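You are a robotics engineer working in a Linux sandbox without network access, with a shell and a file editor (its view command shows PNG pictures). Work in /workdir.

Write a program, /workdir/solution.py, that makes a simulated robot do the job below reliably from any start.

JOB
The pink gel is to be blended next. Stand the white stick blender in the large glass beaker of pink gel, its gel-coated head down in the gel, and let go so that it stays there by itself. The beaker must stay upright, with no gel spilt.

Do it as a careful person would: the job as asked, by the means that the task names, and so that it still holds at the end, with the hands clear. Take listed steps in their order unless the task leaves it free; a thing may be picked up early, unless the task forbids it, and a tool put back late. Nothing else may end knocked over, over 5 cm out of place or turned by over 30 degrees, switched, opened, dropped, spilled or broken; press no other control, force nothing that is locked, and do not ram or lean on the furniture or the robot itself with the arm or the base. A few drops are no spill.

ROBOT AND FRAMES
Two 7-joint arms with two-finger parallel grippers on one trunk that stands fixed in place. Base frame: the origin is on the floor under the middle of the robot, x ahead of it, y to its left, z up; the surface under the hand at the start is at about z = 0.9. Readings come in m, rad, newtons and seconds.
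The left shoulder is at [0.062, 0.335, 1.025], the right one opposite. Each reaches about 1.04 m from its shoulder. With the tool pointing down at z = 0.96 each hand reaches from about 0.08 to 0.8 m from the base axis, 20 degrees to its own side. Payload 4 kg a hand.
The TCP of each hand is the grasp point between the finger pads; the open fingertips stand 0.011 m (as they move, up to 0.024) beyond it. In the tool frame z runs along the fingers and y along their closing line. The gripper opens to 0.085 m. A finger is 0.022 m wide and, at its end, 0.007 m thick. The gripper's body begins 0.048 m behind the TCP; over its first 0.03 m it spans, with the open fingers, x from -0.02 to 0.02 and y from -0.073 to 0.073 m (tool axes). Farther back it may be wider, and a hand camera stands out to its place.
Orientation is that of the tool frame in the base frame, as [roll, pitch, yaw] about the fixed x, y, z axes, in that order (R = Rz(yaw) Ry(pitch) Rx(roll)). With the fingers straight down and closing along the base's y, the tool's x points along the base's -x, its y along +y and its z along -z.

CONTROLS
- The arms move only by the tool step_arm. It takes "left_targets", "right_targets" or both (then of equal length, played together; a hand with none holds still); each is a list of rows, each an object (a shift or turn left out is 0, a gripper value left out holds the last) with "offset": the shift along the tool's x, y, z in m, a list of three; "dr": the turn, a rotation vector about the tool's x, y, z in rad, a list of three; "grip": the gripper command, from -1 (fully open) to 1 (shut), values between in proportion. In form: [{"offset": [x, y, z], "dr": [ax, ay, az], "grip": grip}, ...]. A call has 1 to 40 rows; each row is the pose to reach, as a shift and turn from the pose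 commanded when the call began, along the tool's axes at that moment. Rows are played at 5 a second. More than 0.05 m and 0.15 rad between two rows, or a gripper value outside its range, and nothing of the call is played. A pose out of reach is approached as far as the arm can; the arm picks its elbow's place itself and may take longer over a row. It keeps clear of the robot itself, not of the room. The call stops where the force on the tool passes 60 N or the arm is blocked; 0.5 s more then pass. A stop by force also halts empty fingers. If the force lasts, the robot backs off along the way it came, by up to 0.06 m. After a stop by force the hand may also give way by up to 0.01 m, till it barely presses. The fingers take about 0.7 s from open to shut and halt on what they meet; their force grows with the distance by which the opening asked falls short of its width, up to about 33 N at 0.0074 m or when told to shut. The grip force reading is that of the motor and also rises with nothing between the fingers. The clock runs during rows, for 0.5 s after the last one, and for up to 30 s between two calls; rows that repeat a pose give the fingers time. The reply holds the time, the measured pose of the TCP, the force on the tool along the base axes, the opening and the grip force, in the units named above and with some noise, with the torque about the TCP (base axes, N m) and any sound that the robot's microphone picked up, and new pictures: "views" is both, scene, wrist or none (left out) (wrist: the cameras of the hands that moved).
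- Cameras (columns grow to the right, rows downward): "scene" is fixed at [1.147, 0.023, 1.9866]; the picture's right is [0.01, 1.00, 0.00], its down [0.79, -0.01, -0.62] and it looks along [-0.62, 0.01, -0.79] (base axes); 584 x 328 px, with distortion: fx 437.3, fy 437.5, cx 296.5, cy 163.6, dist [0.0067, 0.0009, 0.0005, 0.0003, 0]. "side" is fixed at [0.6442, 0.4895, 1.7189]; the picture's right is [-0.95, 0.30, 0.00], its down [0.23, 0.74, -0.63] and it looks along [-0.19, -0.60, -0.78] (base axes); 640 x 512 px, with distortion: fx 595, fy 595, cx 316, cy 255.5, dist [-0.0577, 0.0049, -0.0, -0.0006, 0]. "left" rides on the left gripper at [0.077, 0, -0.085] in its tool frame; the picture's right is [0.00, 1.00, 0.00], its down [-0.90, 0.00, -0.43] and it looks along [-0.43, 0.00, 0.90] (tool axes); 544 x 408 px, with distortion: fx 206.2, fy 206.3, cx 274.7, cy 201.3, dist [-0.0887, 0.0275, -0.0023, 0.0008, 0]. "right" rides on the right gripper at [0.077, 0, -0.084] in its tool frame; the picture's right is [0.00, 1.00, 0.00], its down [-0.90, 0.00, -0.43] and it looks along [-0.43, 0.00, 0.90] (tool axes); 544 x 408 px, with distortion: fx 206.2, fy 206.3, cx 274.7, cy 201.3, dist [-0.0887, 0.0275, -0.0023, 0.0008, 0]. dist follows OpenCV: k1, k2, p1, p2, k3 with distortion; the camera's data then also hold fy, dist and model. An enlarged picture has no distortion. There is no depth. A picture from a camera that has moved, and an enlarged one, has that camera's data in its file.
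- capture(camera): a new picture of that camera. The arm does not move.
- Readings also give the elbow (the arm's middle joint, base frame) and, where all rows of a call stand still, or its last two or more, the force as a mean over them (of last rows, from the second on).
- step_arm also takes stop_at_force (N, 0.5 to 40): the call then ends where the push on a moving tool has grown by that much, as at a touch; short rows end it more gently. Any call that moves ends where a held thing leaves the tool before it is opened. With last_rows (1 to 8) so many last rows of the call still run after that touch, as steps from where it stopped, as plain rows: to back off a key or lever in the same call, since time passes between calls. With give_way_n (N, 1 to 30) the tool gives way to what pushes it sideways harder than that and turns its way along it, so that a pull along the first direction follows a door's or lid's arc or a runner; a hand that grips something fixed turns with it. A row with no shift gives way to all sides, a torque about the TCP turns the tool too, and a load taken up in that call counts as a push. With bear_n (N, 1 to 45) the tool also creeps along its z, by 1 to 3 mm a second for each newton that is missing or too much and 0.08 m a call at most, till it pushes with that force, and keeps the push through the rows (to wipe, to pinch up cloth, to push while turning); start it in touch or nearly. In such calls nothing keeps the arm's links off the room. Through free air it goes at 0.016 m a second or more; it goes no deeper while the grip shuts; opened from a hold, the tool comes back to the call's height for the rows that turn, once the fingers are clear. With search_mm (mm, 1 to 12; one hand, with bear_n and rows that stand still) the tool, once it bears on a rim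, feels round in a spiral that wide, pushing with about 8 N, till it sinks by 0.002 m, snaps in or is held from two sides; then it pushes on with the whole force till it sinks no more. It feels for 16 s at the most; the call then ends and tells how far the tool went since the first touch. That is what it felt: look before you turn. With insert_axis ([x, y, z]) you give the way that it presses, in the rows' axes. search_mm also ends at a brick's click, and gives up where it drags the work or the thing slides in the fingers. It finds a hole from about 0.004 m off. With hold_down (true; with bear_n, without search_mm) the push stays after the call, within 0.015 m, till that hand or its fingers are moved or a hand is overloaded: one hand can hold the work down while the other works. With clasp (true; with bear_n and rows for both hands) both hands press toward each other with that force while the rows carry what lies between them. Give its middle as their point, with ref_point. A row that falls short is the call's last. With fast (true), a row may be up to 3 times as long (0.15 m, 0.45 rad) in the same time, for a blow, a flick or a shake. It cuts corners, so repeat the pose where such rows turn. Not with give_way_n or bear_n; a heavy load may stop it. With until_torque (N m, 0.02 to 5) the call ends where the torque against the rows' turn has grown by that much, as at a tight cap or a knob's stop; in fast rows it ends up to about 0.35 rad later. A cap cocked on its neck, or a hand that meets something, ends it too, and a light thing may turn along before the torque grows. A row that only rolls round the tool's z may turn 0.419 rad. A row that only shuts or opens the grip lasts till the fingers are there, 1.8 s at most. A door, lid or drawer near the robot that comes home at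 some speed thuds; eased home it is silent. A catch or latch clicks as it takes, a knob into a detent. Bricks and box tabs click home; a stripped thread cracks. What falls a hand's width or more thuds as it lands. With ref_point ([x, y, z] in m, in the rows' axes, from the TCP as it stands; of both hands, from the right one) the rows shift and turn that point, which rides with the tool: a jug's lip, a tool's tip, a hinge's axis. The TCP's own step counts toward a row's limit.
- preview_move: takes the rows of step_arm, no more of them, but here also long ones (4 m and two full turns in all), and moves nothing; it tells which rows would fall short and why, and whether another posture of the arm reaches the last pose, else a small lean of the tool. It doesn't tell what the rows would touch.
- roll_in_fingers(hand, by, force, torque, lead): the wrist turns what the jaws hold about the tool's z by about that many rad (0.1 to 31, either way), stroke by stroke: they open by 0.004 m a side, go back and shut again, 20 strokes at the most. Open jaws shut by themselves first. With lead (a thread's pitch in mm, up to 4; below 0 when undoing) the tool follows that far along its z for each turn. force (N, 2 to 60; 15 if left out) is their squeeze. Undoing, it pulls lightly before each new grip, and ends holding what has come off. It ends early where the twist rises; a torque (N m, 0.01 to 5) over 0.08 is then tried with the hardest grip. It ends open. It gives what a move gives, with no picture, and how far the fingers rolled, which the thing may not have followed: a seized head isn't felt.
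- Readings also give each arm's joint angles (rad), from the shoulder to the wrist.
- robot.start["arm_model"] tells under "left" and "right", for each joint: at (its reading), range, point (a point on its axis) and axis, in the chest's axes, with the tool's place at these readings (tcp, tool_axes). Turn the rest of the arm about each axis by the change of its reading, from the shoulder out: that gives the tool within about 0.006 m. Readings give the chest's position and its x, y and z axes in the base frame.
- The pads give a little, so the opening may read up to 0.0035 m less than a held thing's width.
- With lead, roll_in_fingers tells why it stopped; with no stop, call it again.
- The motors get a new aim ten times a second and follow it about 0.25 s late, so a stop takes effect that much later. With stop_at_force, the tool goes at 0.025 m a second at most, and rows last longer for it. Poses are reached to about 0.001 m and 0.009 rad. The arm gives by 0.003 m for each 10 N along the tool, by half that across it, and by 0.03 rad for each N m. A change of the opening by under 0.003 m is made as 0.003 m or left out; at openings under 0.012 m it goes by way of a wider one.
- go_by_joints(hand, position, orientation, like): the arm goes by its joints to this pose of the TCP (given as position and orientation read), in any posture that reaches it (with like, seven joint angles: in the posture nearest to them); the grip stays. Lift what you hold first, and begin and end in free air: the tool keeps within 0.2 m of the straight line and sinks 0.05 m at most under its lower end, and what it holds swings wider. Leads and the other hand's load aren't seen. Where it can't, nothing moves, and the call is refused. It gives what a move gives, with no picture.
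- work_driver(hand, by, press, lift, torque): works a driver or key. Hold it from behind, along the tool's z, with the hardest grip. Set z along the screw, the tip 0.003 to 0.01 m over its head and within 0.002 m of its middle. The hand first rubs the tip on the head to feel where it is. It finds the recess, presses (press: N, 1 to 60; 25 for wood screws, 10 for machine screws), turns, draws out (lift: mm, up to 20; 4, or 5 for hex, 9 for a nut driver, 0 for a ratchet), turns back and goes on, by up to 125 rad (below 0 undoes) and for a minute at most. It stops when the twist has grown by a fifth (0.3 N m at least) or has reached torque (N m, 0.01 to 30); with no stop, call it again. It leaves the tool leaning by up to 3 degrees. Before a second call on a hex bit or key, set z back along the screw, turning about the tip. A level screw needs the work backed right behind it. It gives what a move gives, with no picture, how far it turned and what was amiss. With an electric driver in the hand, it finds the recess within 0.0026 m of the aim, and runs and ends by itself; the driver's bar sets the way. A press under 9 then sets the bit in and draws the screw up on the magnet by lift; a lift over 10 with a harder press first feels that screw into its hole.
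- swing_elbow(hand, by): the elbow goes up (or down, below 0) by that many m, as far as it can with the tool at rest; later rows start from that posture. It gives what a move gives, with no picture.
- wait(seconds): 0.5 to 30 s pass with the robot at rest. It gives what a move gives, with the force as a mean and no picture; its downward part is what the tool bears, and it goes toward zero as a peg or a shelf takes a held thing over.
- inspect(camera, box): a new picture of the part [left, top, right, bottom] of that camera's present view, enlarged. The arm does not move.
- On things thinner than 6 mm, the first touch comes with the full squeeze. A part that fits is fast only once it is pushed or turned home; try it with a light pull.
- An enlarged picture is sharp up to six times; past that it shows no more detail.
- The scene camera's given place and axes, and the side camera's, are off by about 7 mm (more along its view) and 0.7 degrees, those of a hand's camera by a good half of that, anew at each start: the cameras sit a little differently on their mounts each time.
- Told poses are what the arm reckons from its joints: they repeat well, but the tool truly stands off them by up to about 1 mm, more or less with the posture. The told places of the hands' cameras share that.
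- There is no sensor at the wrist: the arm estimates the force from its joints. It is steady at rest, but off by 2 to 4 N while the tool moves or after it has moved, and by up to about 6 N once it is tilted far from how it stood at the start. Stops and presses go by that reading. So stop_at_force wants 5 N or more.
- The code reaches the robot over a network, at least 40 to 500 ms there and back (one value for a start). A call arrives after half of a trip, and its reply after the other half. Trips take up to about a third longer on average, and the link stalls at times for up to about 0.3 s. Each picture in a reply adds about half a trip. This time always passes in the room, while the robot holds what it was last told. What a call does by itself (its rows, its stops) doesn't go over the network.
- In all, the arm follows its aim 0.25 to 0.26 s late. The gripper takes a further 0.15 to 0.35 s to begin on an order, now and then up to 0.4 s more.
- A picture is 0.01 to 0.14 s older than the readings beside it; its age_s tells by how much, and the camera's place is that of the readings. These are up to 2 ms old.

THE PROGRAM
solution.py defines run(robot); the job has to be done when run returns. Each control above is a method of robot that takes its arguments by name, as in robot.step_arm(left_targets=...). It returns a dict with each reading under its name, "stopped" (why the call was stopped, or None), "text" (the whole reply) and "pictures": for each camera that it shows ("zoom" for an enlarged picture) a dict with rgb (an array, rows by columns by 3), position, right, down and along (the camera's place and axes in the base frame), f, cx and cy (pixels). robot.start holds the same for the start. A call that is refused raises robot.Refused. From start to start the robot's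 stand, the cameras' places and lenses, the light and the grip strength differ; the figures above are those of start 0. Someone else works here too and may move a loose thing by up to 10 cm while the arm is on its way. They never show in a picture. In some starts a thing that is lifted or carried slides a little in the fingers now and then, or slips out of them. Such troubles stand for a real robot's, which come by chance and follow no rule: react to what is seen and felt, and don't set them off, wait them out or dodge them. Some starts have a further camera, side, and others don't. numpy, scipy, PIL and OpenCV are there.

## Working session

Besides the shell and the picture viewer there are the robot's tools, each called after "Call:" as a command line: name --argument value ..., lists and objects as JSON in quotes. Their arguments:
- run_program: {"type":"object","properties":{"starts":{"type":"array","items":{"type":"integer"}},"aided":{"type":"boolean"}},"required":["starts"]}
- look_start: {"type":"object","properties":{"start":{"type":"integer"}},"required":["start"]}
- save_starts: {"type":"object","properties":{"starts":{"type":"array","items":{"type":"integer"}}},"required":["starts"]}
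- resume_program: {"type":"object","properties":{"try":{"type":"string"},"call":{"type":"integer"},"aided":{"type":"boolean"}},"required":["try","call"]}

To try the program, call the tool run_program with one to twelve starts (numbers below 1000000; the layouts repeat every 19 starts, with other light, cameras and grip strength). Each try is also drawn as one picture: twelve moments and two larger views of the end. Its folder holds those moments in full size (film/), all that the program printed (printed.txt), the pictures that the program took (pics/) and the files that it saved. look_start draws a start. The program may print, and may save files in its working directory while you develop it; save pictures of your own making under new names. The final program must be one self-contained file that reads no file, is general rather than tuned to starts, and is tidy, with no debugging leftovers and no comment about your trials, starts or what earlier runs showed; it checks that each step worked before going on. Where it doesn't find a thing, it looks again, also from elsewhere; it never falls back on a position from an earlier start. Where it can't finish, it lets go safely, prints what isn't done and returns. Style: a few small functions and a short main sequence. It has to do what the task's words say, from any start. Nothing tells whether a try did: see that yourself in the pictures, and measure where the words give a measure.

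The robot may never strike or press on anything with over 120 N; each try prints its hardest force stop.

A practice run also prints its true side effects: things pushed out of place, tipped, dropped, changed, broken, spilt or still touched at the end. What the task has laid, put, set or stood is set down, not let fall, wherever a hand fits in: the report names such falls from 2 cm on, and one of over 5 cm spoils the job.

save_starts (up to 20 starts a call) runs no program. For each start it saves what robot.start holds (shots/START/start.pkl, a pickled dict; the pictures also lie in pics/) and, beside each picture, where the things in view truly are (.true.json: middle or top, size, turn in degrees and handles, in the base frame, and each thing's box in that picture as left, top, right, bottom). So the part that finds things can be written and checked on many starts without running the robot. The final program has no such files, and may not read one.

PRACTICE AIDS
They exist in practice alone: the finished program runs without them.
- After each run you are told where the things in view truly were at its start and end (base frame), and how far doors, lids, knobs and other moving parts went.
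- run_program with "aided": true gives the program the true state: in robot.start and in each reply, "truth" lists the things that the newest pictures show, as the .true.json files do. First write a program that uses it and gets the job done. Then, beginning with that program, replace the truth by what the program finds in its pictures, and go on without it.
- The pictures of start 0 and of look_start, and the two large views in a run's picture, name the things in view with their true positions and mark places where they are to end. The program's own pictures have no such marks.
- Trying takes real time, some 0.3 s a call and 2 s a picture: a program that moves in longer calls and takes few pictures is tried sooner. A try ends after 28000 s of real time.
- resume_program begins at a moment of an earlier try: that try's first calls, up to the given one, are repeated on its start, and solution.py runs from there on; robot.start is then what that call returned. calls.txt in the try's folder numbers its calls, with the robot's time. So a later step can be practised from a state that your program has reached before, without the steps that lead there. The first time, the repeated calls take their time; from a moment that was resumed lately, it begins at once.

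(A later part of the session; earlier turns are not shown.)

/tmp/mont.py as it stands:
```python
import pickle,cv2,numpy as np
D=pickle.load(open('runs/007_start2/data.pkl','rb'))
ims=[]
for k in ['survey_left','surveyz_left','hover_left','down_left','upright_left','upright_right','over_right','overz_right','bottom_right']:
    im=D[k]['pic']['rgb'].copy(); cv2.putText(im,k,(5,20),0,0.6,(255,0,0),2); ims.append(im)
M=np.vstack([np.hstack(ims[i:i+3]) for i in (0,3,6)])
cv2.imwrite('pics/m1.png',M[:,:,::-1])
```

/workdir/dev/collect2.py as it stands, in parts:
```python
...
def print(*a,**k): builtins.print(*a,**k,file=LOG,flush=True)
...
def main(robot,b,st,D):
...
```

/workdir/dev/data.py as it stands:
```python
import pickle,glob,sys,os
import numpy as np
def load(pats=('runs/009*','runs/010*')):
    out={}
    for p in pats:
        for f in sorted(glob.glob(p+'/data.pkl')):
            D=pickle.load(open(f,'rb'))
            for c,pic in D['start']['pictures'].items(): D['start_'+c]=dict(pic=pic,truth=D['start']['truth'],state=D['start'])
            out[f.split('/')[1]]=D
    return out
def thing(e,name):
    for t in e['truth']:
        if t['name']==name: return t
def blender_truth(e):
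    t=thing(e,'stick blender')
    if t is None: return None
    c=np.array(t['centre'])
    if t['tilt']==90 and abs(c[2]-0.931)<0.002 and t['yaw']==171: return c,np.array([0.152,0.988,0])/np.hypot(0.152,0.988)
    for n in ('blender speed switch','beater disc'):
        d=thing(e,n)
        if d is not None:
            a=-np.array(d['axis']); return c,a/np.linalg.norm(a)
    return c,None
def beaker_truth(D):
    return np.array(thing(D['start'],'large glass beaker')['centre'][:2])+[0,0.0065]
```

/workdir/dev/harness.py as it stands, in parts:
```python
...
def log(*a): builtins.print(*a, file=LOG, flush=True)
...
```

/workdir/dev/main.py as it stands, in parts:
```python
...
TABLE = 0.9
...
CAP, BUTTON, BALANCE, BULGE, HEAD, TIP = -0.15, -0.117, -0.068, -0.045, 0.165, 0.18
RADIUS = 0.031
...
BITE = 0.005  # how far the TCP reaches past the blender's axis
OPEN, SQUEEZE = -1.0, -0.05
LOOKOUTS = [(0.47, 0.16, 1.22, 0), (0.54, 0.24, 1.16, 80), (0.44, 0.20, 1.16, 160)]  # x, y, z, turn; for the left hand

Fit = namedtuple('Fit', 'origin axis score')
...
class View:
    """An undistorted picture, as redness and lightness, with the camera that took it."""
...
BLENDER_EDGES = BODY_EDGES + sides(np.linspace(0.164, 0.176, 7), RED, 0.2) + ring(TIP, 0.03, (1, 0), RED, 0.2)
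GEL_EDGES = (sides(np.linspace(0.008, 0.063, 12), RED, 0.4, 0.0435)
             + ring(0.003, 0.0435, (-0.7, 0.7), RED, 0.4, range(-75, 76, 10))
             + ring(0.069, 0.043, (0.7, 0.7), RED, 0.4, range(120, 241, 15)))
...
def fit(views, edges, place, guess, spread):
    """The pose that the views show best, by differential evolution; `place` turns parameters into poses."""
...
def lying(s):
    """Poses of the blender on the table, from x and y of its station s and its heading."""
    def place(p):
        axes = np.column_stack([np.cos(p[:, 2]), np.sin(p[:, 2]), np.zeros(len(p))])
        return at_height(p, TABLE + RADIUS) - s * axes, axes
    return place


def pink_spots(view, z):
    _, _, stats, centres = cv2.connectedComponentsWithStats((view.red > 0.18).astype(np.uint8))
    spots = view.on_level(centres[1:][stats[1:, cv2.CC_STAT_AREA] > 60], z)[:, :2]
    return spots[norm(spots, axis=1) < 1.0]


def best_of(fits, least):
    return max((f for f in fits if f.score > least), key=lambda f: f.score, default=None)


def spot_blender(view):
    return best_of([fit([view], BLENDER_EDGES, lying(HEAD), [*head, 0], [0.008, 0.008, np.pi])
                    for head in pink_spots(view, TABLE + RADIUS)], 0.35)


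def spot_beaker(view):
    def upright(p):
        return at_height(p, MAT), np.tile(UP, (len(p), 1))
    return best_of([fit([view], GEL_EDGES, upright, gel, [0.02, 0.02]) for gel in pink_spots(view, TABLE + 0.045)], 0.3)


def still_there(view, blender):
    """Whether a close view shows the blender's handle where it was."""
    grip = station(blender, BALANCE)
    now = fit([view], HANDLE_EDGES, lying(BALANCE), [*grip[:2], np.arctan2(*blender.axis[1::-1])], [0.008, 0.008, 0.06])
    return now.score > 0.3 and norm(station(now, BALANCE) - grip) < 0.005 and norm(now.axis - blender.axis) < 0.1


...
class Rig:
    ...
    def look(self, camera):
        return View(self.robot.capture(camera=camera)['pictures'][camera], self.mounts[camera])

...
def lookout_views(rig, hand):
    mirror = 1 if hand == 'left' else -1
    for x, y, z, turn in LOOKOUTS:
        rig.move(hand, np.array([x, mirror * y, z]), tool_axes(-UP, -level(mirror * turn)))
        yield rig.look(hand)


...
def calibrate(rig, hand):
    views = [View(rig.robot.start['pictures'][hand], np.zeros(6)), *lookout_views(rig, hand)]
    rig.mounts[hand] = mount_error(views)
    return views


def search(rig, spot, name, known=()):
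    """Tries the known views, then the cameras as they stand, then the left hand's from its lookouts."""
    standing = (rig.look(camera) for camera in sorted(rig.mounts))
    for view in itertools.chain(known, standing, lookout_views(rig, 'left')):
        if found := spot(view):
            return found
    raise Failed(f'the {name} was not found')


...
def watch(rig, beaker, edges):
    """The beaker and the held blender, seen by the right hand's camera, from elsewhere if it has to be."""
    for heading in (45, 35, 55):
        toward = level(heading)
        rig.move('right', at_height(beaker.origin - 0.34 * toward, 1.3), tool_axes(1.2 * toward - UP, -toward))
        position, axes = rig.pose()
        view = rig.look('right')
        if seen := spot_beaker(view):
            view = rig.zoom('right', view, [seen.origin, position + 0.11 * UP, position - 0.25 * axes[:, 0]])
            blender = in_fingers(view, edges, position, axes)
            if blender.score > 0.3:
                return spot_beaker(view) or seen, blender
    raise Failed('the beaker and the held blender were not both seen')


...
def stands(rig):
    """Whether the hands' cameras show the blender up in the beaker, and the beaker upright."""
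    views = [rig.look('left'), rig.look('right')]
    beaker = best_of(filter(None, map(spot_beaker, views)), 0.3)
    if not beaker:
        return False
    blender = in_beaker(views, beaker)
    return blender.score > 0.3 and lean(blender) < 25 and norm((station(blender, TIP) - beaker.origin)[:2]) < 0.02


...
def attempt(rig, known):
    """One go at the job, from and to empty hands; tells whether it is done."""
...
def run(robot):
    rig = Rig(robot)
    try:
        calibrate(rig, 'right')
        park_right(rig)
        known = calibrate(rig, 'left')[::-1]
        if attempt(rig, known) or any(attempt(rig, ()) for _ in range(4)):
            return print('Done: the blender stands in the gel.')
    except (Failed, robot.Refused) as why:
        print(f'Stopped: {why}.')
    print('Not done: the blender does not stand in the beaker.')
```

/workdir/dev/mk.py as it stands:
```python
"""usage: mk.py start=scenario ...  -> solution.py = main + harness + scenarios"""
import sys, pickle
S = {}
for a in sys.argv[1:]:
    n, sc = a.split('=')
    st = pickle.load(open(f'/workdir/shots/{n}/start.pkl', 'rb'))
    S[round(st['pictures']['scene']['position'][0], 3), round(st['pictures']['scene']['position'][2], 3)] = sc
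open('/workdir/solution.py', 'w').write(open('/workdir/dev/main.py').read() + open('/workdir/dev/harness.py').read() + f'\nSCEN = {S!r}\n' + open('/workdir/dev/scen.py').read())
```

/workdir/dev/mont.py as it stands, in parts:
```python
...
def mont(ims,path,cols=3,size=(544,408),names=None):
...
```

Call:
run_program --starts '[7,20,21,22,23,24]' --aided true

```text
start 7: the program ran to its end; ended at 71 s after 41 calls; force stops 0; side effects: none; picture: runs/016_start7/film.png
truly, at the start (base frame, m): stick blender middle [0.394, 0.084, 0.931], turned 171.0 degrees; large glass beaker middle [0.6, -0.006, 0.97], turned 90.0 degrees; blender speed switch middle [0.383, 0.011, 0.961], slid to 0.0 (shut 0.0, open 0.013); blender run button middle [0.376, -0.032, 0.96], slid to -0.0 (shut 0.0, open 0.003); beater disc middle [0.42, 0.251, 0.931], turned to -0.0 degrees (shut 0.0, open 360.0); silicone spatula middle [0.557, -0.071, 0.912], turned 16.0 degrees; silicone mat middle [0.605, 0.014, 0.903], turned 92.0 degrees; blender cord middle [0.436, -0.463, 0.908]
truly, at the end (base frame, m): stick blender middle [0.6, 0.0, 1.09], turned -150.0 degrees; large glass beaker middle [0.6, -0.006, 0.97], turned 90.0 degrees; blender speed switch middle [0.585, 0.026, 1.165], slid to -0.0 (shut 0.0, open 0.013); blender run button middle [0.586, 0.025, 1.208], slid to -0.0 (shut 0.0, open 0.003); silicone mat middle [0.605, 0.014, 0.903], turned 92.0 degrees; silicone spatula middle [0.557, -0.071, 0.912], turned 16.0 degrees; cream jar lid middle [0.735, 0.3, 0.949], turned 100.0 degrees; cream jar middle [0.735, 0.3, 0.926], turned 100.0 degrees; cream jar lid middle [0.66, 0.395, 0.949], turned 160.0 degrees; blender cord middle [0.56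, -0.37, 1.052]; cream jar middle [0.66, 0.395, 0.926], turned 160.0 degrees; cream jar lid middle [0.755, 0.425, 0.949], turned 120.0 degrees
truly, parts that move: blender speed switch slides from 0 (shut) to 13 (open) mm: 0 at the start, 0 to 0 on the way, -0 at the end; blender run button slides from 0 (shut) to 3 (open) mm: -0 at the start, -0 to -0 on the way, -0 at the end; beater disc turns from 0 (shut) to 360 (open) degrees: -0 at the start, -0 to -0 on the way, 0 at the end; digital scale tare button slides from 0 (shut) to 2 (open) mm: -0 at the start, -0 to -0 on the way, -0 at the end
Setback: TEST.
Done: the blender stands in the gel.

start 20: the program ran to its end; ended at 105 s after 58 calls; force stops 0; side effects: none; picture: runs/016_start20/film.png
truly, at the start (base frame, m): stick blender middle [0.394, 0.084, 0.931], turned 171.0 degrees; large glass beaker middle [0.6, -0.006, 0.97], turned 90.0 degrees; blender run button middle [0.376, -0.032, 0.96], slid to -0.0 (shut 0.0, open 0.003); blender speed switch middle [0.383, 0.011, 0.961], slid to 0.0 (shut 0.0, open 0.013); silicone spatula middle [0.557, -0.071, 0.912], turned 16.0 degrees; silicone mat middle [0.605, 0.014, 0.903], turned 92.0 degrees
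truly, at the end (base frame, m): stick blender middle [0.6, 0.0, 1.09], turned -151.0 degrees; large glass beaker middle [0.6, -0.006, 0.97], turned 90.0 degrees; blender speed switch middle [0.586, 0.026, 1.165], slid to -0.0 (shut 0.0, open 0.013); blender run button middle [0.586, 0.025, 1.208], slid to -0.0 (shut 0.0, open 0.003); silicone mat middle [0.605, 0.014, 0.903], turned 92.0 degrees; silicone spatula middle [0.557, -0.071, 0.912], turned 16.0 degrees; cream jar lid middle [0.735, 0.3, 0.949], turned 100.0 degrees; cream jar middle [0.735, 0.3, 0.926], turned 100.0 degrees; cream jar lid middle [0.66, 0.395, 0.949], turned 160.0 degrees; blender cord middle [0.56, -0.37, 1.052]; cream jar middle [0.66, 0.395, 0.926], turned 160.0 degrees; cream jar lid middle [0.755, 0.425, 0.949], turned 120.0 degrees
truly, parts that move: blender run button slides from 0 (shut) to 3 (open) mm: -0 at the start, -0 to -0 on the way, -0 at the end; blender speed switch slides from 0 (shut) to 13 (open) mm: 0 at the start, 0 to 0 on the way, -0 at the end; digital scale tare button slides from 0 (shut) to 2 (open) mm: -0 at the start, -0 to -0 on the way, -0 at the end
Setback: the blender slipped out of the fingers.
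Done: the blender stands in the gel.

start 21: the program ran to its end; ended at 75 s after 43 calls; force stops 0; side effects: none; picture: runs/016_start21/film.png
truly, at the start (base frame, m): stick blender middle [0.394, 0.034, 0.931], turned 171.0 degrees; large glass beaker middle [0.6, -0.056, 0.97], turned 90.0 degrees; blender run button middle [0.376, -0.082, 0.96], slid to -0.0 (shut 0.0, open 0.003); blender speed switch middle [0.383, -0.039, 0.961], slid to 0.0 (shut 0.0, open 0.013); silicone spatula middle [0.557, -0.121, 0.912], turned 16.0 degrees; silicone mat middle [0.605, -0.036, 0.903], turned 92.0 degrees
truly, at the end (base frame, m): stick blender middle [0.598, -0.049, 1.09], turned -150.0 degrees; large glass beaker middle [0.6, -0.056, 0.97], turned 90.0 degrees; blender speed switch middle [0.584, -0.023, 1.165], slid to -0.0 (shut 0.0, open 0.013); blender run button middle [0.584, -0.024, 1.208], slid to -0.0 (shut 0.0, open 0.003); silicone mat middle [0.605, -0.036, 0.903], turned 92.0 degrees; silicone spatula middle [0.557, -0.121, 0.912], turned 16.0 degrees; cream jar lid middle [0.735, 0.25, 0.949], turned 100.0 degrees; cream jar middle [0.735, 0.25, 0.926], turned 100.0 degrees; cream jar lid middle [0.66, 0.345, 0.949], turned 160.0 degrees; blender cord middle [0.56, -0.42, 1.052]; cream jar middle [0.66, 0.345, 0.926], turned 160.0 degrees; cream jar lid middle [0.755, 0.375, 0.949], turned 120.0 degrees
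truly, parts that move: blender run button slides from 0 (shut) to 3 (open) mm: -0 at the start, -0 to -0 on the way, -0 at the end; blender speed switch slides from 0 (shut) to 13 (open) mm: 0 at the start, 0 to 0 on the way, -0 at the end; digital scale tare button slides from 0 (shut) to 2 (open) mm: -0 at the start, -0 to -0 on the way, -0 at the end
Done: the blender stands in the gel.

start 22: the program ran to its end; ended at 77 s after 43 calls; force stops 0; side effects: none; picture: runs/016_start22/film.png
truly, at the start (base frame, m): stick blender middle [0.444, 0.084, 0.931], turned 171.0 degrees; large glass beaker middle [0.65, -0.006, 0.97], turned 90.0 degrees; blender speed switch middle [0.433, 0.011, 0.961], slid to 0.0 (shut 0.0, open 0.013); blender run button middle [0.426, -0.032, 0.96], slid to -0.0 (shut 0.0, open 0.003); beater disc middle [0.47, 0.251, 0.931], turned to -0.0 degrees (shut 0.0, open 360.0); silicone spatula middle [0.607, -0.071, 0.912], turned 16.0 degrees
truly, at the end (base frame, m): stick blender middle [0.648, -0.001, 1.09], turned -151.0 degrees; large glass beaker middle [0.65, -0.006, 0.97], turned 90.0 degrees; blender speed switch middle [0.634, 0.025, 1.165], slid to -0.0 (shut 0.0, open 0.013); blender run button middle [0.634, 0.024, 1.208], slid to -0.0 (shut 0.0, open 0.003); beater disc middle [0.649, 0.0, 0.922], turned to 0.0 degrees (shut 0.0, open 360.0); silicone mat middle [0.655, 0.014, 0.903], turned 92.0 degrees; silicone spatula middle [0.607, -0.071, 0.912], turned 16.0 degrees; cream jar lid middle [0.785, 0.3, 0.949], turned 100.0 degrees; cream jar middle [0.785, 0.3, 0.926], turned 100.0 degrees; cream jar lid middle [0.71, 0.395, 0.949], turned 160.0 degrees; cream jar middle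 [0.71, 0.395, 0.926], turned 160.0 degrees; blender cord middle [0.61, -0.37, 1.052]; cream jar lid middle [0.805, 0.425, 0.949], turned 120.0 degrees
truly, parts that move: blender speed switch slides from 0 (shut) to 13 (open) mm: 0 at the start, 0 to 0 on the way, -0 at the end; blender run button slides from 0 (shut) to 3 (open) mm: -0 at the start, -0 to -0 on the way, -0 at the end; beater disc turns from 0 (shut) to 360 (open) degrees: -0 at the start, -0 to -0 on the way, 0 at the end; digital scale tare button slides from 0 (shut) to 2 (open) mm: -0 at the start, -0 to -0 on the way, -0 at the end
Done: the blender stands in the gel.

start 23: the program ran to its end; ended at 80 s after 43 calls; force stops 0; side effects: none; picture: runs/016_start23/film.png
truly, at the start (base frame, m): stick blender middle [0.394, 0.084, 0.931], turned 171.0 degrees; large glass beaker middle [0.6, -0.006, 0.97], turned 90.0 degrees; blender run button middle [0.376, -0.032, 0.96], slid to -0.0 (shut 0.0, open 0.003); blender speed switch middle [0.383, 0.011, 0.961], slid to 0.0 (shut 0.0, open 0.013); beater disc middle [0.42, 0.251, 0.931], turned to -0.0 degrees (shut 0.0, open 360.0); silicone spatula middle [0.557, -0.071, 0.912], turned 16.0 degrees; silicone mat middle [0.605, 0.014, 0.903], turned 92.0 degrees
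truly, at the end (base frame, m): stick blender middle [0.604, 0.003, 1.09], turned -150.0 degrees; large glass beaker middle [0.6, -0.006, 0.97], turned 90.0 degrees; blender speed switch middle [0.589, 0.028, 1.165], slid to -0.0 (shut 0.0, open 0.013); blender run button middle [0.59, 0.028, 1.208], slid to -0.0 (shut 0.0, open 0.003); beater disc middle [0.604, 0.003, 0.922], turned to 0.0 degrees (shut 0.0, open 360.0); silicone mat middle [0.605, 0.014, 0.903], turned 92.0 degrees; silicone spatula middle [0.557, -0.071, 0.912], turned 16.0 degrees; cream jar lid middle [0.735, 0.3, 0.949], turned 100.0 degrees; cream jar middle [0.735, 0.3, 0.926], turned 100.0 degrees; cream jar lid middle [0.66, 0.395, 0.949], turned 160.0 degrees; blender cord middle [0.563, -0.369, 1.053]; cream jar middle [0.66, 0.395, 0.926], turned 160.0 degrees; cream jar lid middle [0.755, 0.425, 0.949], turned 120.0 degrees
truly, parts that move: blender run button slides from 0 (shut) to 3 (open) mm: -0 at the start, -0 to -0 on the way, -0 at the end; blender speed switch slides from 0 (shut) to 13 (open) mm: 0 at the start, 0 to 0 on the way, -0 at the end; beater disc turns from 0 (shut) to 360 (open) degrees: -0 at the start, -0 to -0 on the way, 0 at the end; digital scale tare button slides from 0 (shut) to 2 (open) mm: -0 at the start, -0 to -0 on the way, -0 at the end
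Done: the blender stands in the gel.

start 24: the program ran to its end; ended at 77 s after 43 calls; force stops 0; side effects: none; picture: runs/016_start24/film.png
truly, at the start (base frame, m): stick blender middle [0.394, 0.034, 0.931], turned 171.0 degrees; large glass beaker middle [0.6, -0.056, 0.97], turned 90.0 degrees; blender run button middle [0.376, -0.082, 0.96], slid to -0.0 (shut 0.0, open 0.003); blender speed switch middle [0.383, -0.039, 0.961], slid to 0.0 (shut 0.0, open 0.013); beater disc middle [0.42, 0.201, 0.931], turned to -0.0 degrees (shut 0.0, open 360.0); silicone spatula middle [0.557, -0.121, 0.912], turned 16.0 degrees; silicone mat middle [0.605, -0.036, 0.903], turned 92.0 degrees
truly, at the end (base frame, m): stick blender middle [0.605, -0.056, 1.09], turned -151.0 degrees; large glass beaker middle [0.6, -0.056, 0.97], turned 90.0 degrees; blender speed switch middle [0.59, -0.03, 1.165], slid to -0.0 (shut 0.0, open 0.013); blender run button middle [0.591, -0.031, 1.208], slid to -0.0 (shut 0.0, open 0.003); beater disc middle [0.605, -0.056, 0.922], turned to 0.0 degrees (shut 0.0, open 360.0); silicone mat middle [0.605, -0.036, 0.903], turned 92.0 degrees; silicone spatula middle [0.557, -0.121, 0.912], turned 16.0 degrees; cream jar lid middle [0.735, 0.25, 0.949], turned 100.0 degrees; cream jar middle [0.735, 0.25, 0.926], turned 100.0 degrees; cream jar lid middle [0.66, 0.345, 0.949], turned 160.0 degrees; blender cord middle [0.563, -0.423, 1.051]; cream jar middle [0.66, 0.345, 0.926], turned 160.0 degrees; cream jar lid middle [0.755, 0.375, 0.949], turned 120.0 degrees
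truly, parts that move: blender run button slides from 0 (shut) to 3 (open) mm: -0 at the start, -0 to -0 on the way, -0 at the end; blender speed switch slides from 0 (shut) to 13 (open) mm: 0 at the start, 0 to 0 on the way, -0 at the end; beater disc turns from 0 (shut) to 360 (open) degrees: -0 at the start, -0 to -0 on the way, 0 at the end; digital scale tare button slides from 0 (shut) to 2 (open) mm: -0 at the start, -0 to -0 on the way, -0 at the end
Done: the blender stands in the gel.
```

```bash
cd /workdir && grep -A9 -m1 "close_on True" runs/016_start20/log.txt | sed 's/ J .*//' | cut -c1-200; for n in 23 24; do echo == $n; grep -E "mount_error|in_fingers|spot_beaker|in_beaker|stopped" runs/016_start$n/log.txt | sed 's/ J .*//' | cut -c1-170; done
```

```text
     > close_on True
21 t41.1 left 4 [0.3829, 0.0166, 0.9559] F [-0.1, 0.9, -8.4] op 0.0595 21.3 None
22 capture {'camera': 'left'}
     > in_fingers score 0.43 lean 87.0 errgrip [0.8, -1.7, -6.0] errtip [1.4, -2.1, -18.8] errang 3.0 TRUEhold [-0.1, 0.1, -5.1] swing -0.1 tip [0.42, 0.262, 0.961]
     > lifts_level True
23 t43.3 left 6 [0.3836, 0.017, 1.0713] F [-1.1, 0.6, 1.4] op 0.0452 0.1 stopped in row 5 (left hand): the held thing left the tool; the commanded pose is now the measured one
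24 t46.8 left 8 [0.3836, 0.0169, 1.0714] F [-1.2, 0.4, 1.3] op 0.0853 0.0 None
25 t49.3 left 9 [0.3841, 0.0174, 1.1916] F [0.2, 0.6, -0.9] op 0.0853 0.1 None
26 t50.2 right 1 [0.2502, -0.3298, 1.2798] F [-1.8, -3.1, 0.9] op 0.0853 0.2 None
27 capture {'camera': 'left'}
== 23
     > mount_error ([-4.1, -1.8, -3.9], array([0.14, 0.19, 0.19]))
     > mount_error ([-0.0, -2.7, 1.7], array([-0.06, -0.53,  0.59]))
     > spot_beaker None
     > spot_beaker None
     > spot_beaker score 0.49 err [3.4, 0.1]
     > in_fingers score 0.43 lean 85.4 errgrip [0.4, -2.0, -5.4] errtip [-0.4, -2.7, -25.4] errang 4.6 TRUEhold [0.2, 0.1, -4.2] swing 0.1 tip [0.4247, 0.2607, 0.96]
     > spot_beaker score 0.59 err [0.9, -2.5]
     > in_fingers score 0.55 lean 0.3 errgrip [0.4, -0.8, 2.7] errtip [-0.1, -2.2, 2.7] errang 0.3 TRUEhold [-0.4, -0.1, -4.9] swing -0.1 tip [0.601, 0.004, 1.09]
     > spot_beaker score 0.56 err [3.0, 1.5]
     > spot_beaker score 0.59 err [1.2, -1.5]
     > in_fingers score 0.55 lean 0.3 errgrip [0.0, -1.1, 2.1] errtip [0.3, -2.5, 2.1] errang 0.3 TRUEhold [-0.1, -0.5, -4.9] swing -0.2 tip [0.603, 0.0058, 1.056]
     > spot_beaker score 0.56 err [2.8, 0.8]
35 t68.5 left 13 [0.6049, -0.0022, 1.159] F [1.0, 0.0, -2.6] op 0.06 28.1 stopped in row 9 (left hand): the force on the tool changed by as much as was asked; the command
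     > spot_beaker score 0.57 err [1.3, -1.5]
     > in_fingers score 0.48 lean 0.2 errgrip [0.1, -1.9, 3.1] errtip [-0.3, -1.1, 3.1] errang 0.2 TRUEhold [0.0, -0.8, -5.4] swing -0.0 tip [0.603, 0.003, 0.911]
     > spot_beaker score 0.57 err [3.2, 2.2]
     > spot_beaker score 0.40 err [3.7, -5.6]
     > spot_beaker score 0.57 err [1.2, -1.4]
     > in_beaker score 0.47 lean 0.8 errgrip [0.4, -3.1, -0.0] errtip [-3.1, -3.0, -0.0] errang 0.8
== 24
     > mount_error ([-0.9, 1.5, -2.2], array([-0.26, -0.24,  0.14]))
     > mount_error ([1.9, -0.4, -4.8], array([-0.02,  0.19,  0.06]))
     > spot_beaker None
     > spot_beaker None
     > spot_beaker score 0.57 err [1.4, -2.0]
     > in_fingers score 0.41 lean 86.0 errgrip [0.3, -3.5, -5.0] errtip [0.2, -4.1, -22.4] errang 4.0 TRUEhold [-1.2, -0.8, -4.2] swing -0.1 tip [0.4237, 0.2117, 0.96]
     > spot_beaker score 0.62 err [0.4, -2.2]
     > in_fingers score 0.58 lean 0.0 errgrip [0.4, -0.8, 1.3] errtip [0.5, -1.0, 1.3] errang 0.0 TRUEhold [-0.8, -0.0, -5.4] swing -0.0 tip [0.598, -0.046, 1.089]
     > spot_beaker score 0.59 err [1.4, 0.5]
     > spot_beaker score 0.61 err [-0.5, -1.7]
     > in_fingers score 0.59 lean 0.1 errgrip [0.0, -1.0, 1.7] errtip [0.3, -1.5, 1.7] errang 0.1 TRUEhold [-0.8, -0.5, -5.4] swing 0.0 tip [0.602, -0.048, 1.057]
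     > spot_beaker score 0.58 err [1.6, 0.3]
35 t67.0 left 13 [0.6034, -0.0545, 1.167] F [-2.0, -3.7, 0.0] op 0.0583 32.3 stopped in row 6 (left hand): the force on the tool changed by as much as was asked; the comm
     > spot_beaker score 0.60 err [-0.8, -2.0]
     > in_fingers score 0.56 lean 0.9 errgrip [-0.3, 0.6, 1.4] errtip [-3.3, 4.8, 1.3] errang 1.2 TRUEhold [-8.0, 0.1, -5.2] swing 2.1 tip [0.6056, -0.0574, 0.9111]
     > spot_beaker score 0.57 err [1.9, 1.1]
     > spot_beaker None
     > spot_beaker score 0.60 err [-1.1, -2.0]
     > in_beaker score 0.50 lean 0.6 errgrip [1.0, -1.1, -0.0] errtip [-1.4, -1.8, -0.0] errang 0.6
```

```bash
cd /workdir && sed -n '/^27 capture/,/lifts_level/p' runs/016_start20/log.txt | grep ">" | cut -c1-150; ls runs/016_start20/film; python3 - <<'EOF'
import pickle
c = pickle.load(open('/workdir/runs/016_start20/calls.pkl','rb'))
t = c[23][2]['text']
print([l for l in t.splitlines() if not l.startswith(('left_','right_','chest'))])
EOF
```

```text
     > spot_beaker score 0.34 err [3.3, 3.5]
     > spot_blender score 0.56 lean 90.0 errgrip [-0.5, -0.3, 0.0] errtip [-0.4, -0.3, 0.0] errang 0.0
     > spot_blender score 0.60 lean 90.0 errgrip [-0.5, -0.3, 0.0] errtip [0.2, -0.4, 0.0] errang 0.1
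     > button_roll 0.0 roll true 0 at [0.382, 0.094, 0.931]
     > still_there True
     > still_there True
     > close_on True
     > in_fingers score 0.41 lean 87.1 errgrip [2.0, -1.6, -5.9] errtip [4.0, -2.0, -18.5] errang 2.9 TRUEhold [-0.5, 0.0, -4.8] swing -0.2 tip [0.393
     > lifts_level True
00_0s.png
01_13s.png
02_21s.png
03_33s.png
04_40s.png
05_53s.png
06_59s.png
07_72s.png
08_78s.png
09_91s.png
10_100s.png
11_105s.png
['time: 43.3', "left joints allow a turn about the tool's z of: [2.094, -4.887]", 'stopped in row 5 (left hand): the held thing left the tool; the commanded pose is now the measured one']
```

View /workdir/runs/016_start20/film.png

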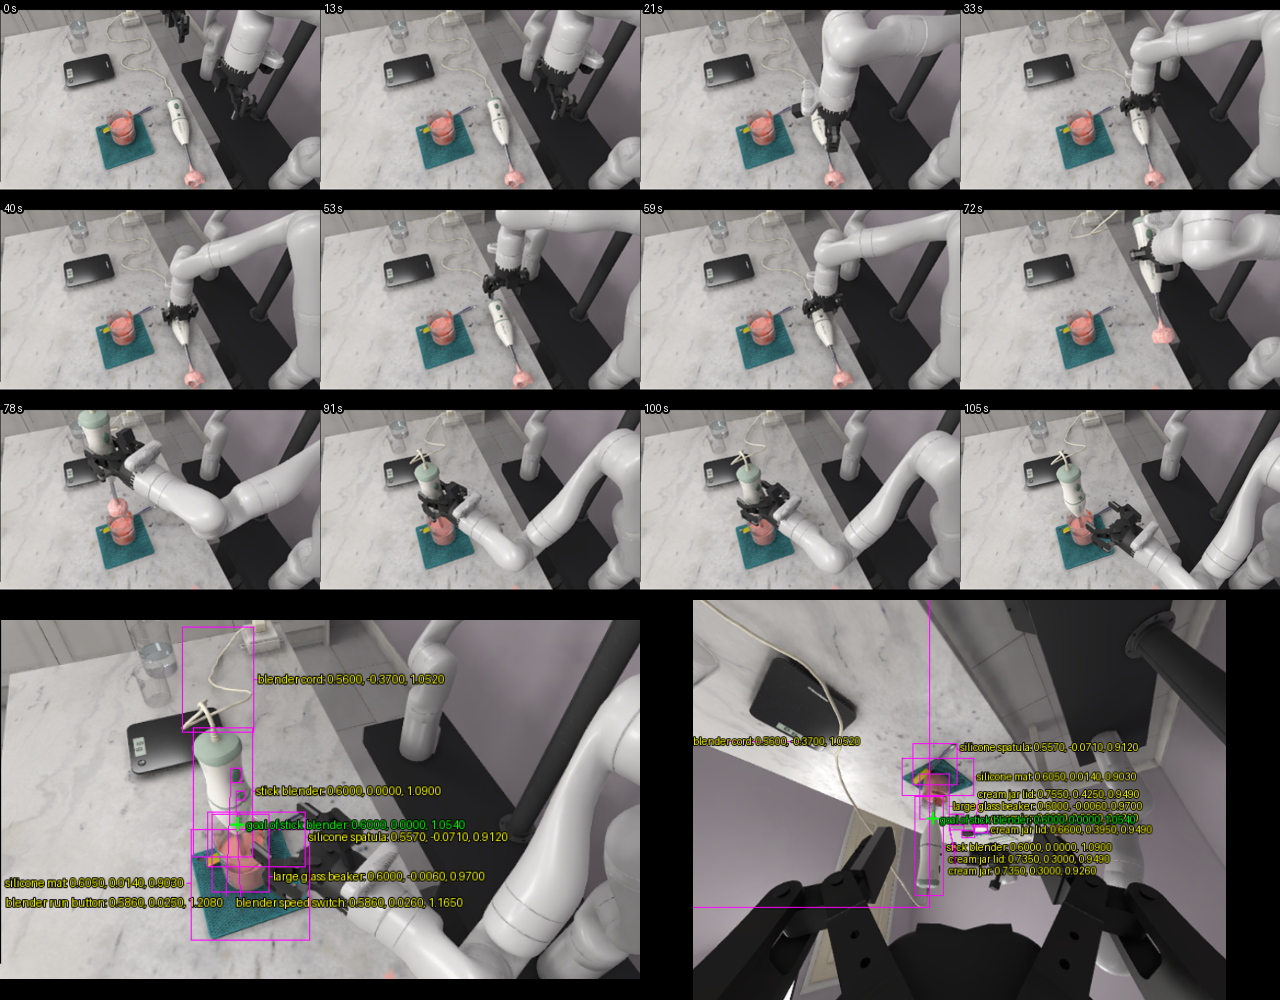

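Call:
save_starts --starts '[200,201,202,203,204,205,206,207,208,209,210,211,212,213,214,215,216,217,218,219]'

```text
shots/200: start.pkl, pics/000_scene.true.json, pics/000_right.true.json, pics/000_left.true.json, pics/000_side.true.json
shots/201: start.pkl, pics/000_scene.true.json, pics/000_right.true.json, pics/000_left.true.json, pics/000_side.true.json
shots/202: start.pkl, pics/000_scene.true.json, pics/000_right.true.json, pics/000_left.true.json, pics/000_side.true.json
shots/203: start.pkl, pics/000_scene.true.json, pics/000_right.true.json, pics/000_left.true.json, pics/000_side.true.json
shots/204: start.pkl, pics/000_scene.true.json, pics/000_right.true.json, pics/000_left.true.json, pics/000_side.true.json
shots/205: start.pkl, pics/000_scene.true.json, pics/000_right.true.json, pics/000_left.true.json, pics/000_side.true.json
shots/206: start.pkl, pics/000_scene.true.json, pics/000_right.true.json, pics/000_left.true.json, pics/000_side.true.json
shots/207: start.pkl, pics/000_scene.true.json, pics/000_right.true.json, pics/000_left.true.json, pics/000_side.true.json
shots/208: start.pkl, pics/000_scene.true.json, pics/000_right.true.json, pics/000_left.true.json, pics/000_side.true.json
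shots/209: start.pkl, pics/000_scene.true.json, pics/000_right.true.json, pics/000_left.true.json, pics/000_side.true.json
shots/210: start.pkl, pics/000_scene.true.json, pics/000_right.true.json, pics/000_left.true.json, pics/000_side.true.json
shots/211: start.pkl, pics/000_scene.true.json, pics/000_right.true.json, pics/000_left.true.json, pics/000_side.true.json
shots/212: start.pkl, pics/000_scene.true.json, pics/000_right.true.json, pics/000_left.true.json, pics/000_side.true.json
shots/213: start.pkl, pics/000_scene.true.json, pics/000_right.true.json, pics/000_left.true.json, pics/000_side.true.json
shots/214: start.pkl, pics/000_scene.true.json, pics/000_right.true.json, pics/000_left.true.json, pics/000_side.true.json
shots/215: start.pkl, pics/000_scene.true.json, pics/000_right.true.json, pics/000_left.true.json, pics/000_side.true.json
shots/216: start.pkl, pics/000_scene.true.json, pics/000_right.true.json, pics/000_left.true.json, pics/000_side.true.json
shots/217: start.pkl, pics/000_scene.true.json, pics/000_right.true.json, pics/000_left.true.json, pics/000_side.true.json
shots/218: start.pkl, pics/000_scene.true.json, pics/000_right.true.json, pics/000_left.true.json, pics/000_side.true.json
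shots/219: start.pkl, pics/000_scene.true.json, pics/000_right.true.json, pics/000_left.true.json, pics/000_side.true.json
```

Call:
save_starts --starts '[220,221,222,223,224,225,226,227,228,229,230,231,232,233,234,235,236,237,238,239]'

```text
shots/220: start.pkl, pics/000_scene.true.json, pics/000_right.true.json, pics/000_left.true.json, pics/000_side.true.json
shots/221: start.pkl, pics/000_scene.true.json, pics/000_right.true.json, pics/000_left.true.json, pics/000_side.true.json
shots/222: start.pkl, pics/000_scene.true.json, pics/000_right.true.json, pics/000_left.true.json, pics/000_side.true.json
shots/223: start.pkl, pics/000_scene.true.json, pics/000_right.true.json, pics/000_left.true.json, pics/000_side.true.json
shots/224: start.pkl, pics/000_scene.true.json, pics/000_right.true.json, pics/000_left.true.json, pics/000_side.true.json
shots/225: start.pkl, pics/000_scene.true.json, pics/000_right.true.json, pics/000_left.true.json, pics/000_side.true.json
shots/226: start.pkl, pics/000_scene.true.json, pics/000_right.true.json, pics/000_left.true.json, pics/000_side.true.json
shots/227: start.pkl, pics/000_scene.true.json, pics/000_right.true.json, pics/000_left.true.json, pics/000_side.true.json
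shots/228: start.pkl, pics/000_scene.true.json, pics/000_right.true.json, pics/000_left.true.json, pics/000_side.true.json
shots/229: start.pkl, pics/000_scene.true.json, pics/000_right.true.json, pics/000_left.true.json, pics/000_side.true.json
shots/230: start.pkl, pics/000_scene.true.json, pics/000_right.true.json, pics/000_left.true.json, pics/000_side.true.json
shots/231: start.pkl, pics/000_scene.true.json, pics/000_right.true.json, pics/000_left.true.json, pics/000_side.true.json
shots/232: start.pkl, pics/000_scene.true.json, pics/000_right.true.json, pics/000_left.true.json, pics/000_side.true.json
shots/233: start.pkl, pics/000_scene.true.json, pics/000_right.true.json, pics/000_left.true.json, pics/000_side.true.json
shots/234: start.pkl, pics/000_scene.true.json, pics/000_right.true.json, pics/000_left.true.json, pics/000_side.true.json
shots/235: start.pkl, pics/000_scene.true.json, pics/000_right.true.json, pics/000_left.true.json, pics/000_side.true.json
shots/236: start.pkl, pics/000_scene.true.json, pics/000_right.true.json, pics/000_left.true.json, pics/000_side.true.json
shots/237: start.pkl, pics/000_scene.true.json, pics/000_right.true.json, pics/000_left.true.json, pics/000_side.true.json
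shots/238: start.pkl, pics/000_scene.true.json, pics/000_right.true.json, pics/000_left.true.json, pics/000_side.true.json
shots/239: start.pkl, pics/000_scene.true.json, pics/000_right.true.json, pics/000_left.true.json, pics/000_side.true.json
```

Call:
save_starts --starts '[240,241,242,243,244,245,246,247,248,249,250,251,252,253,254,255,256,257,258,259]'

```text
shots/240: start.pkl, pics/000_scene.true.json, pics/000_right.true.json, pics/000_left.true.json, pics/000_side.true.json
shots/241: start.pkl, pics/000_scene.true.json, pics/000_right.true.json, pics/000_left.true.json, pics/000_side.true.json
shots/242: start.pkl, pics/000_scene.true.json, pics/000_right.true.json, pics/000_left.true.json, pics/000_side.true.json
shots/243: start.pkl, pics/000_scene.true.json, pics/000_right.true.json, pics/000_left.true.json, pics/000_side.true.json
shots/244: start.pkl, pics/000_scene.true.json, pics/000_right.true.json, pics/000_left.true.json, pics/000_side.true.json
shots/245: start.pkl, pics/000_scene.true.json, pics/000_right.true.json, pics/000_left.true.json, pics/000_side.true.json
shots/246: start.pkl, pics/000_scene.true.json, pics/000_right.true.json, pics/000_left.true.json, pics/000_side.true.json
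shots/247: start.pkl, pics/000_scene.true.json, pics/000_right.true.json, pics/000_left.true.json, pics/000_side.true.json
shots/248: start.pkl, pics/000_scene.true.json, pics/000_right.true.json, pics/000_left.true.json, pics/000_side.true.json
shots/249: start.pkl, pics/000_scene.true.json, pics/000_right.true.json, pics/000_left.true.json, pics/000_side.true.json
shots/250: start.pkl, pics/000_scene.true.json, pics/000_right.true.json, pics/000_left.true.json, pics/000_side.true.json
shots/251: start.pkl, pics/000_scene.true.json, pics/000_right.true.json, pics/000_left.true.json, pics/000_side.true.json
shots/252: start.pkl, pics/000_scene.true.json, pics/000_right.true.json, pics/000_left.true.json, pics/000_side.true.json
shots/253: start.pkl, pics/000_scene.true.json, pics/000_right.true.json, pics/000_left.true.json, pics/000_side.true.json
shots/254: start.pkl, pics/000_scene.true.json, pics/000_right.true.json, pics/000_left.true.json, pics/000_side.true.json
shots/255: start.pkl, pics/000_scene.true.json, pics/000_right.true.json, pics/000_left.true.json, pics/000_side.true.json
shots/256: start.pkl, pics/000_scene.true.json, pics/000_right.true.json, pics/000_left.true.json, pics/000_side.true.json
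shots/257: start.pkl, pics/000_scene.true.json, pics/000_right.true.json, pics/000_left.true.json, pics/000_side.true.json
shots/258: start.pkl, pics/000_scene.true.json, pics/000_right.true.json, pics/000_left.true.json, pics/000_side.true.json
shots/259: start.pkl, pics/000_scene.true.json, pics/000_right.true.json, pics/000_left.true.json, pics/000_side.true.json
```

```bash
cd /workdir && cat /tmp/t.py; cat dev/mont.py; nproc
```

```text
import sys,time; sys.path.insert(0,'dev')
from main import *
import main
from data import *
Z=np.zeros(6)
def allfits(f,v):
    old=main.best_of; main.best_of=lambda fits,l: sorted(fits,key=lambda f:-f.score)
    try: return f(v)
    finally: main.best_of=old
t0=time.time()
for n in range(19):
    S=pickle.load(open(f'shots/{n}/start.pkl','rb'))
    import json
    T={}
    for f in glob.glob(f'shots/{n}/pics/*.true.json'):
        for t in json.load(open(f))['things']: T[t['name']]=t
    c=np.array(T['stick blender']['centre']); K=np.array(T['large glass beaker']['centre'])+[0,0.0065,0]
    o=[]
    for cam in ('left','right','scene','side'):
        if cam not in S['pictures']: continue
        v=View(S['pictures'][cam],Z)
        fb=allfits(spot_blender,v); fk=allfits(spot_beaker,v)
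        o.append(cam[:2]+' B '+' '.join('%.2f(%d)'%(f.score,norm(f.origin-c)*1e3) for f in fb[:2])+' K '+' '.join('%.2f(%d)'%(f.score,norm((f.origin-K)[:2])*1e3) for f in fk[:2]))
    print(n,' | '.join(o))
print(time.time()-t0)
import cv2,numpy as np
def mont(ims,path,cols=3,size=(544,408),names=None):
    out=[]
    for i,im in enumerate(ims):
        h,w=im.shape[:2]; s=min(size[0]/w,size[1]/h)
        t=np.zeros((size[1],size[0],3),np.uint8); r=cv2.resize(im,(int(w*s),int(h*s)),interpolation=cv2.INTER_AREA if s<1 else cv2.INTER_LINEAR)
        if r.ndim==2: r=np.dstack([r]*3)
        t[:r.shape[0],:r.shape[1]]=r
        if names: cv2.putText(t,str(names[i]),(5,20),0,0.6,(255,0,0),2)
        out.append(t)
    while len(out)%cols: out.append(np.zeros_like(out[0]))
    M=np.vstack([np.hstack(out[i:i+cols]) for i in range(0,len(out),cols)])
    cv2.imwrite(path,M[:,:,::-1])
2
```

```bash
cd /workdir && cat > /tmp/t2.py <<'EOF'
import sys,glob,json,pickle; sys.path.insert(0,'dev')
from main import *
import main
Z=np.zeros(6)
main.best_of=lambda fits,l: sorted(fits,key=lambda f:-f.score)
rows=[]
for n in list(range(19))+list(range(200,260)):
    S=pickle.load(open(f'shots/{n}/start.pkl','rb')); T={}
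    for f in glob.glob(f'shots/{n}/pics/*.true.json'):
        for t in json.load(open(f))['things']: T[t['name']]=t
    c=np.array(T['stick blender']['centre']); K=np.array(T['large glass beaker']['centre'])+[0,0.0065,0]
    row={'n':n,'c':c,'K':K,'yaw':T['stick blender']['yaw']}
    for cam in ('left','right'):
        v=View(S['pictures'][cam],Z)
        row[cam]=dict(B=[(f.score,norm(f.origin-c)) for f in spot_blender(v)],K=[(f.score,norm((f.origin-K)[:2])) for f in spot_beaker(v)],
                      mean=S['pictures'][cam]['rgb'].mean(), p90=np.percentile(S['pictures'][cam]['rgb'].reshape(-1,3),90,axis=0), sat=(S['pictures'][cam]['rgb'].max(axis=2)>=254).mean())
    rows.append(row)
pickle.dump(rows,open('/tmp/rows.pkl','wb'))
EOF
python3 /tmp/t2.py; python3 - <<'EOF'
import pickle, numpy as np
R=pickle.load(open('/tmp/rows.pkl','rb'))
print({(tuple(r['c']),r['yaw']) for r in R})
for cam in ('left','right'):
  for k in 'BK':
    tr=[(max([s for s,e in r[cam][k] if e<0.02],default=0),r['n']) for r in R]
    fa=[(max([s for s,e in r[cam][k] if e>=0.02],default=0),r['n']) for r in R]
    print(cam,k,'true low',[(round(s,2),n) for s,n in sorted(tr)[:9]],'median %.2f'%np.median([s for s,n in tr]),'\n     false high',[(round(s,2),n) for s,n in sorted(fa)[::-1][:6]])
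  m=sorted((round(r[cam]['mean']),r['n']) for r in R); print('mean',m[:4],m[-4:])
  m=sorted((round(r[cam]['sat'],2),r['n']) for r in R); print('sat',m[-5:])
  m=sorted((round(r[cam]['p90'][0]/r[cam]['p90'][2],2),r['n']) for r in R); print('R/B',m[:4],m[-4:])
EOF
```

```text
{((np.float64(0.394), np.float64(0.084), np.float64(0.931)), 171.0), ((np.float64(0.394), np.float64(0.034), np.float64(0.931)), 171.0), ((np.float64(0.444), np.float64(0.084), np.float64(0.931)), 171.0)}
left B true low [(np.float64(0.38), 259), (np.float64(0.39), 1), (np.float64(0.39), 209), (np.float64(0.4), 204), (np.float64(0.4), 232), (np.float64(0.41), 218), (np.float64(0.41), 234), (np.float64(0.41), 202), (np.float64(0.42), 222)] median 0.47 
     false high [(np.float64(0.34), 214), (np.float64(0.33), 256), (np.float64(0.33), 2), (np.float64(0.33), 203), (np.float64(0.33), 257), (np.float64(0.32), 221)]
left K true low [(0, 229), (np.float64(0.33), 225), (np.float64(0.36), 17), (np.float64(0.36), 254), (np.float64(0.37), 216), (np.float64(0.37), 204), (np.float64(0.37), 247), (np.float64(0.37), 228), (np.float64(0.38), 219)] median 0.46 
     false high [(np.float64(0.29), 229), (np.float64(0.12), 252), (np.float64(0.12), 214), (np.float64(0.12), 9), (np.float64(0.12), 207), (np.float64(0.11), 211)]
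mean [(85, 9), (87, 248), (91, 241), (95, 200)] [(129, 246), (137, 208), (143, 2), (149, 1)]
sat [(np.float64(0.03), 222), (np.float64(0.03), 246), (np.float64(0.04), 208), (np.float64(0.06), 2), (np.float64(0.18), 1)]
R/B [(np.float64(0.93), 5), (np.float64(0.95), 213), (np.float64(0.96), 243), (np.float64(0.97), 221)] [(np.float64(1.13), 234), (np.float64(1.13), 239), (np.float64(1.14), 226), (np.float64(1.14), 246)]
right B true low [(np.float64(0.36), 235), (np.float64(0.43), 229), (np.float64(0.43), 238), (np.float64(0.43), 231), (np.float64(0.43), 6), (np.float64(0.44), 211), (np.float64(0.44), 222), (np.float64(0.45), 212), (np.float64(0.45), 234)] median 0.51 
     false high [(np.float64(0.35), 242), (np.float64(0.32), 244), (np.float64(0.31), 217), (np.float64(0.3), 204), (np.float64(0.3), 248), (np.float64(0.29), 257)]
right K true low [(0, 0), (0, 7), (0, 15), (0, 16), (0, 200), (0, 206), (0, 207), (0, 208), (0, 219)] median 0.36 
     false high [(np.float64(0.39), 0), (np.float64(0.35), 219), (np.float64(0.35), 207), (np.float64(0.34), 242), (np.float64(0.34), 15), (np.float64(0.34), 239)]
mean [(86, 5), (89, 13), (91, 215), (91, 216)] [(130, 228), (130, 238), (137, 212), (150, 235)]
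sat [(np.float64(0.03), 0), (np.float64(0.03), 2), (np.float64(0.03), 228), (np.float64(0.05), 212), (np.float64(0.18), 235)]
R/B [(np.float64(0.86), 240), (np.float64(0.93), 207), (np.float64(0.94), 1), (np.float64(0.94), 230)] [(np.float64(1.1), 205), (np.float64(1.1), 251), (np.float64(1.12), 16), (np.float64(1.13), 215)]
```

```bash
cd /workdir && python3 - <<'EOF'
import pickle, numpy as np, glob, re
R=pickle.load(open('/tmp/rows.pkl','rb'))
for cam in ('left','right'):
    m=sorted((round(float(max([s for s,e in r[cam]['B'] if e<0.02],default=0)-max([s for s,e in r[cam]['B'] if e>=0.02],default=0)),2),r['n']) for r in R); print(cam,m[:8])
import sys; sys.path.insert(0,'dev')
from mont import *
ims=[];names=[]
for n,c in ((1,'left'),(235,'right'),(240,'right'),(259,'left'),(229,'left'),(246,'left'),(248,'left'),(215,'right')):
    ims.append(pickle.load(open(f'shots/{n}/start.pkl','rb'))['pictures'][c]['rgb']); names.append(f'{n}{c[0]}')
mont(ims,'pics/m1.png',cols=4,size=(360,270),names=names)
EOF
```

```text
left [(0.07, 259), (0.09, 1), (0.09, 2), (0.11, 222), (0.12, 232), (0.12, 234), (0.13, 203), (0.13, 204)]
right [(0.13, 235), (0.15, 238), (0.16, 211), (0.16, 229), (0.18, 228), (0.19, 231), (0.19, 256), (0.2, 6)]
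```

View /workdir/pics/m1.png

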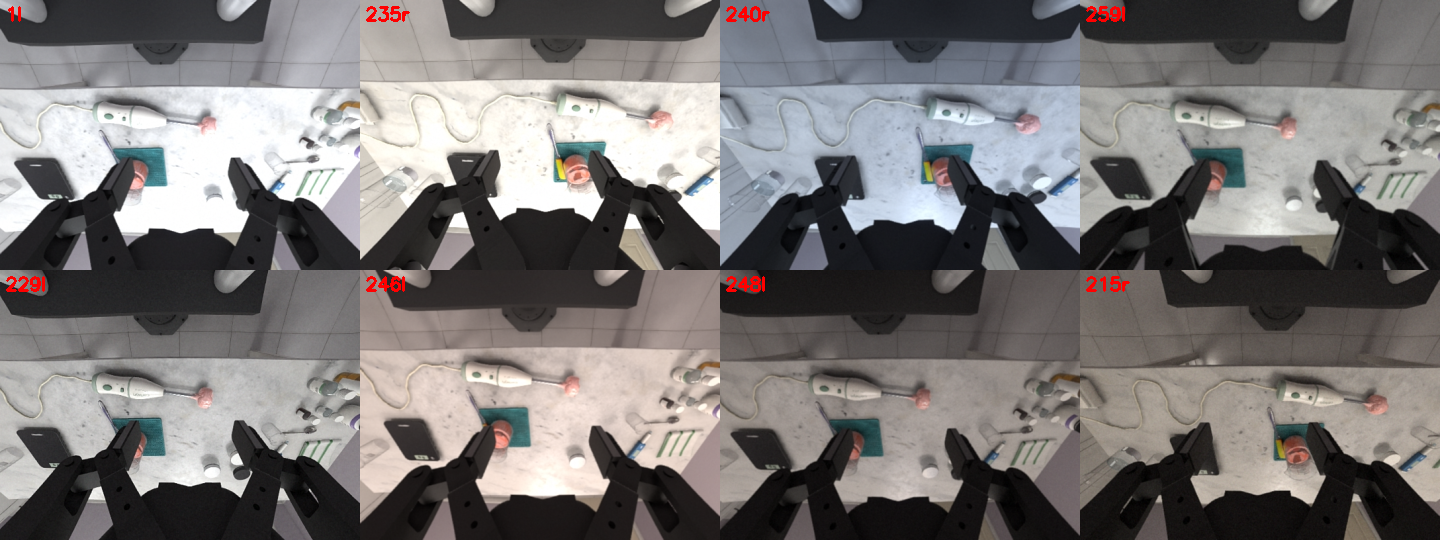

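```bash
cd /workdir && python3 - <<'EOF'
s = open('dev/main.py').read()
def rep(a, b):
    global s
    assert s.count(a) == 1, a
    s = s.replace(a, b)
rep('''def best_of(fits, least):
    return max((f for f in fits if f.score > least), key=lambda f: f.score, default=None)''',
'''def best_of(fits):
    return max((f for f in fits if f and f.score > SEEN), key=lambda f: f.score, default=None)''')
rep('''    return best_of([fit([view], BLENDER_EDGES, lying(HEAD), [*head, 0], [0.008, 0.008, np.pi])
                    for head in pink_spots(view, TABLE + RADIUS)], 0.35)''',
'''    return best_of(fit([view], BLENDER_EDGES, lying(HEAD), [*head, 0], [0.008, 0.008, np.pi])
                   for head in pink_spots(view, TABLE + RADIUS))''')
rep("best_of([fit([view], GEL_EDGES, upright, gel, [0.02, 0.02]) for gel in pink_spots(view, TABLE + 0.045)], 0.3)",
    "best_of(fit([view], GEL_EDGES, upright, gel, [0.02, 0.02]) for gel in pink_spots(view, TABLE + 0.045))")
rep("now.score > 0.3", "now.score > SEEN")
rep("if blender.score > 0.3:", "if blender.score > SEEN:")
rep("return blender.score > 0.3", "return blender.score > SEEN")
rep("best_of(filter(None, map(spot_beaker, views)), 0.3)", "best_of(map(spot_beaker, views))")
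rep('''    standing = (rig.look(camera) for camera in sorted(rig.mounts))
    for view in itertools.chain(known, standing, lookout_views(rig, 'left')):
        if found := spot(view):''', '''    for views in known, map(rig.look, rig.mounts), lookout_views(rig, 'left'):
        if found := best_of(map(spot, views)):''')
rep("known = calibrate(rig, 'left')[::-1]\n        if attempt(rig, known) or", "if attempt(rig, calibrate(rig, 'left')) or")
rep("OPEN, SQUEEZE = -1.0, -0.05\n", "OPEN, SQUEEZE = -1.0, -0.05\nSEEN = 0.3  # the least score of a fit that counts\n")
open('dev/main.py', 'w').write(s)
EOF
python3 dev/mk.py
cat > dev/scores.sh <<'EOF'
#!/bin/bash
for d in "$@"; do echo "== $d $(grep -c False $d/log.txt) False"; grep -E "mount_error" $d/log.txt | cut -c20- | tr '\n' ' '; echo; grep -E "spot_blender" $d/log.txt | awk '{printf "%s ", $4}'; echo; sed -n '/lifts_level/,$p' $d/log.txt | grep -E "in_fingers|in_beaker" | sed -e 's/errgrip \[[^]]*\] errtip/e/' -e 's/^ *> //' | cut -c1-140;  sed -n '/lifts_level/,$p' $d/log.txt | grep spot_beaker | sed -e 's/.*spot_beaker//' -e 's/score //' -e 's/err //'| tr '\n' ' '; echo; done
EOF
chmod +x dev/scores.sh
```

```text
(no output)
```

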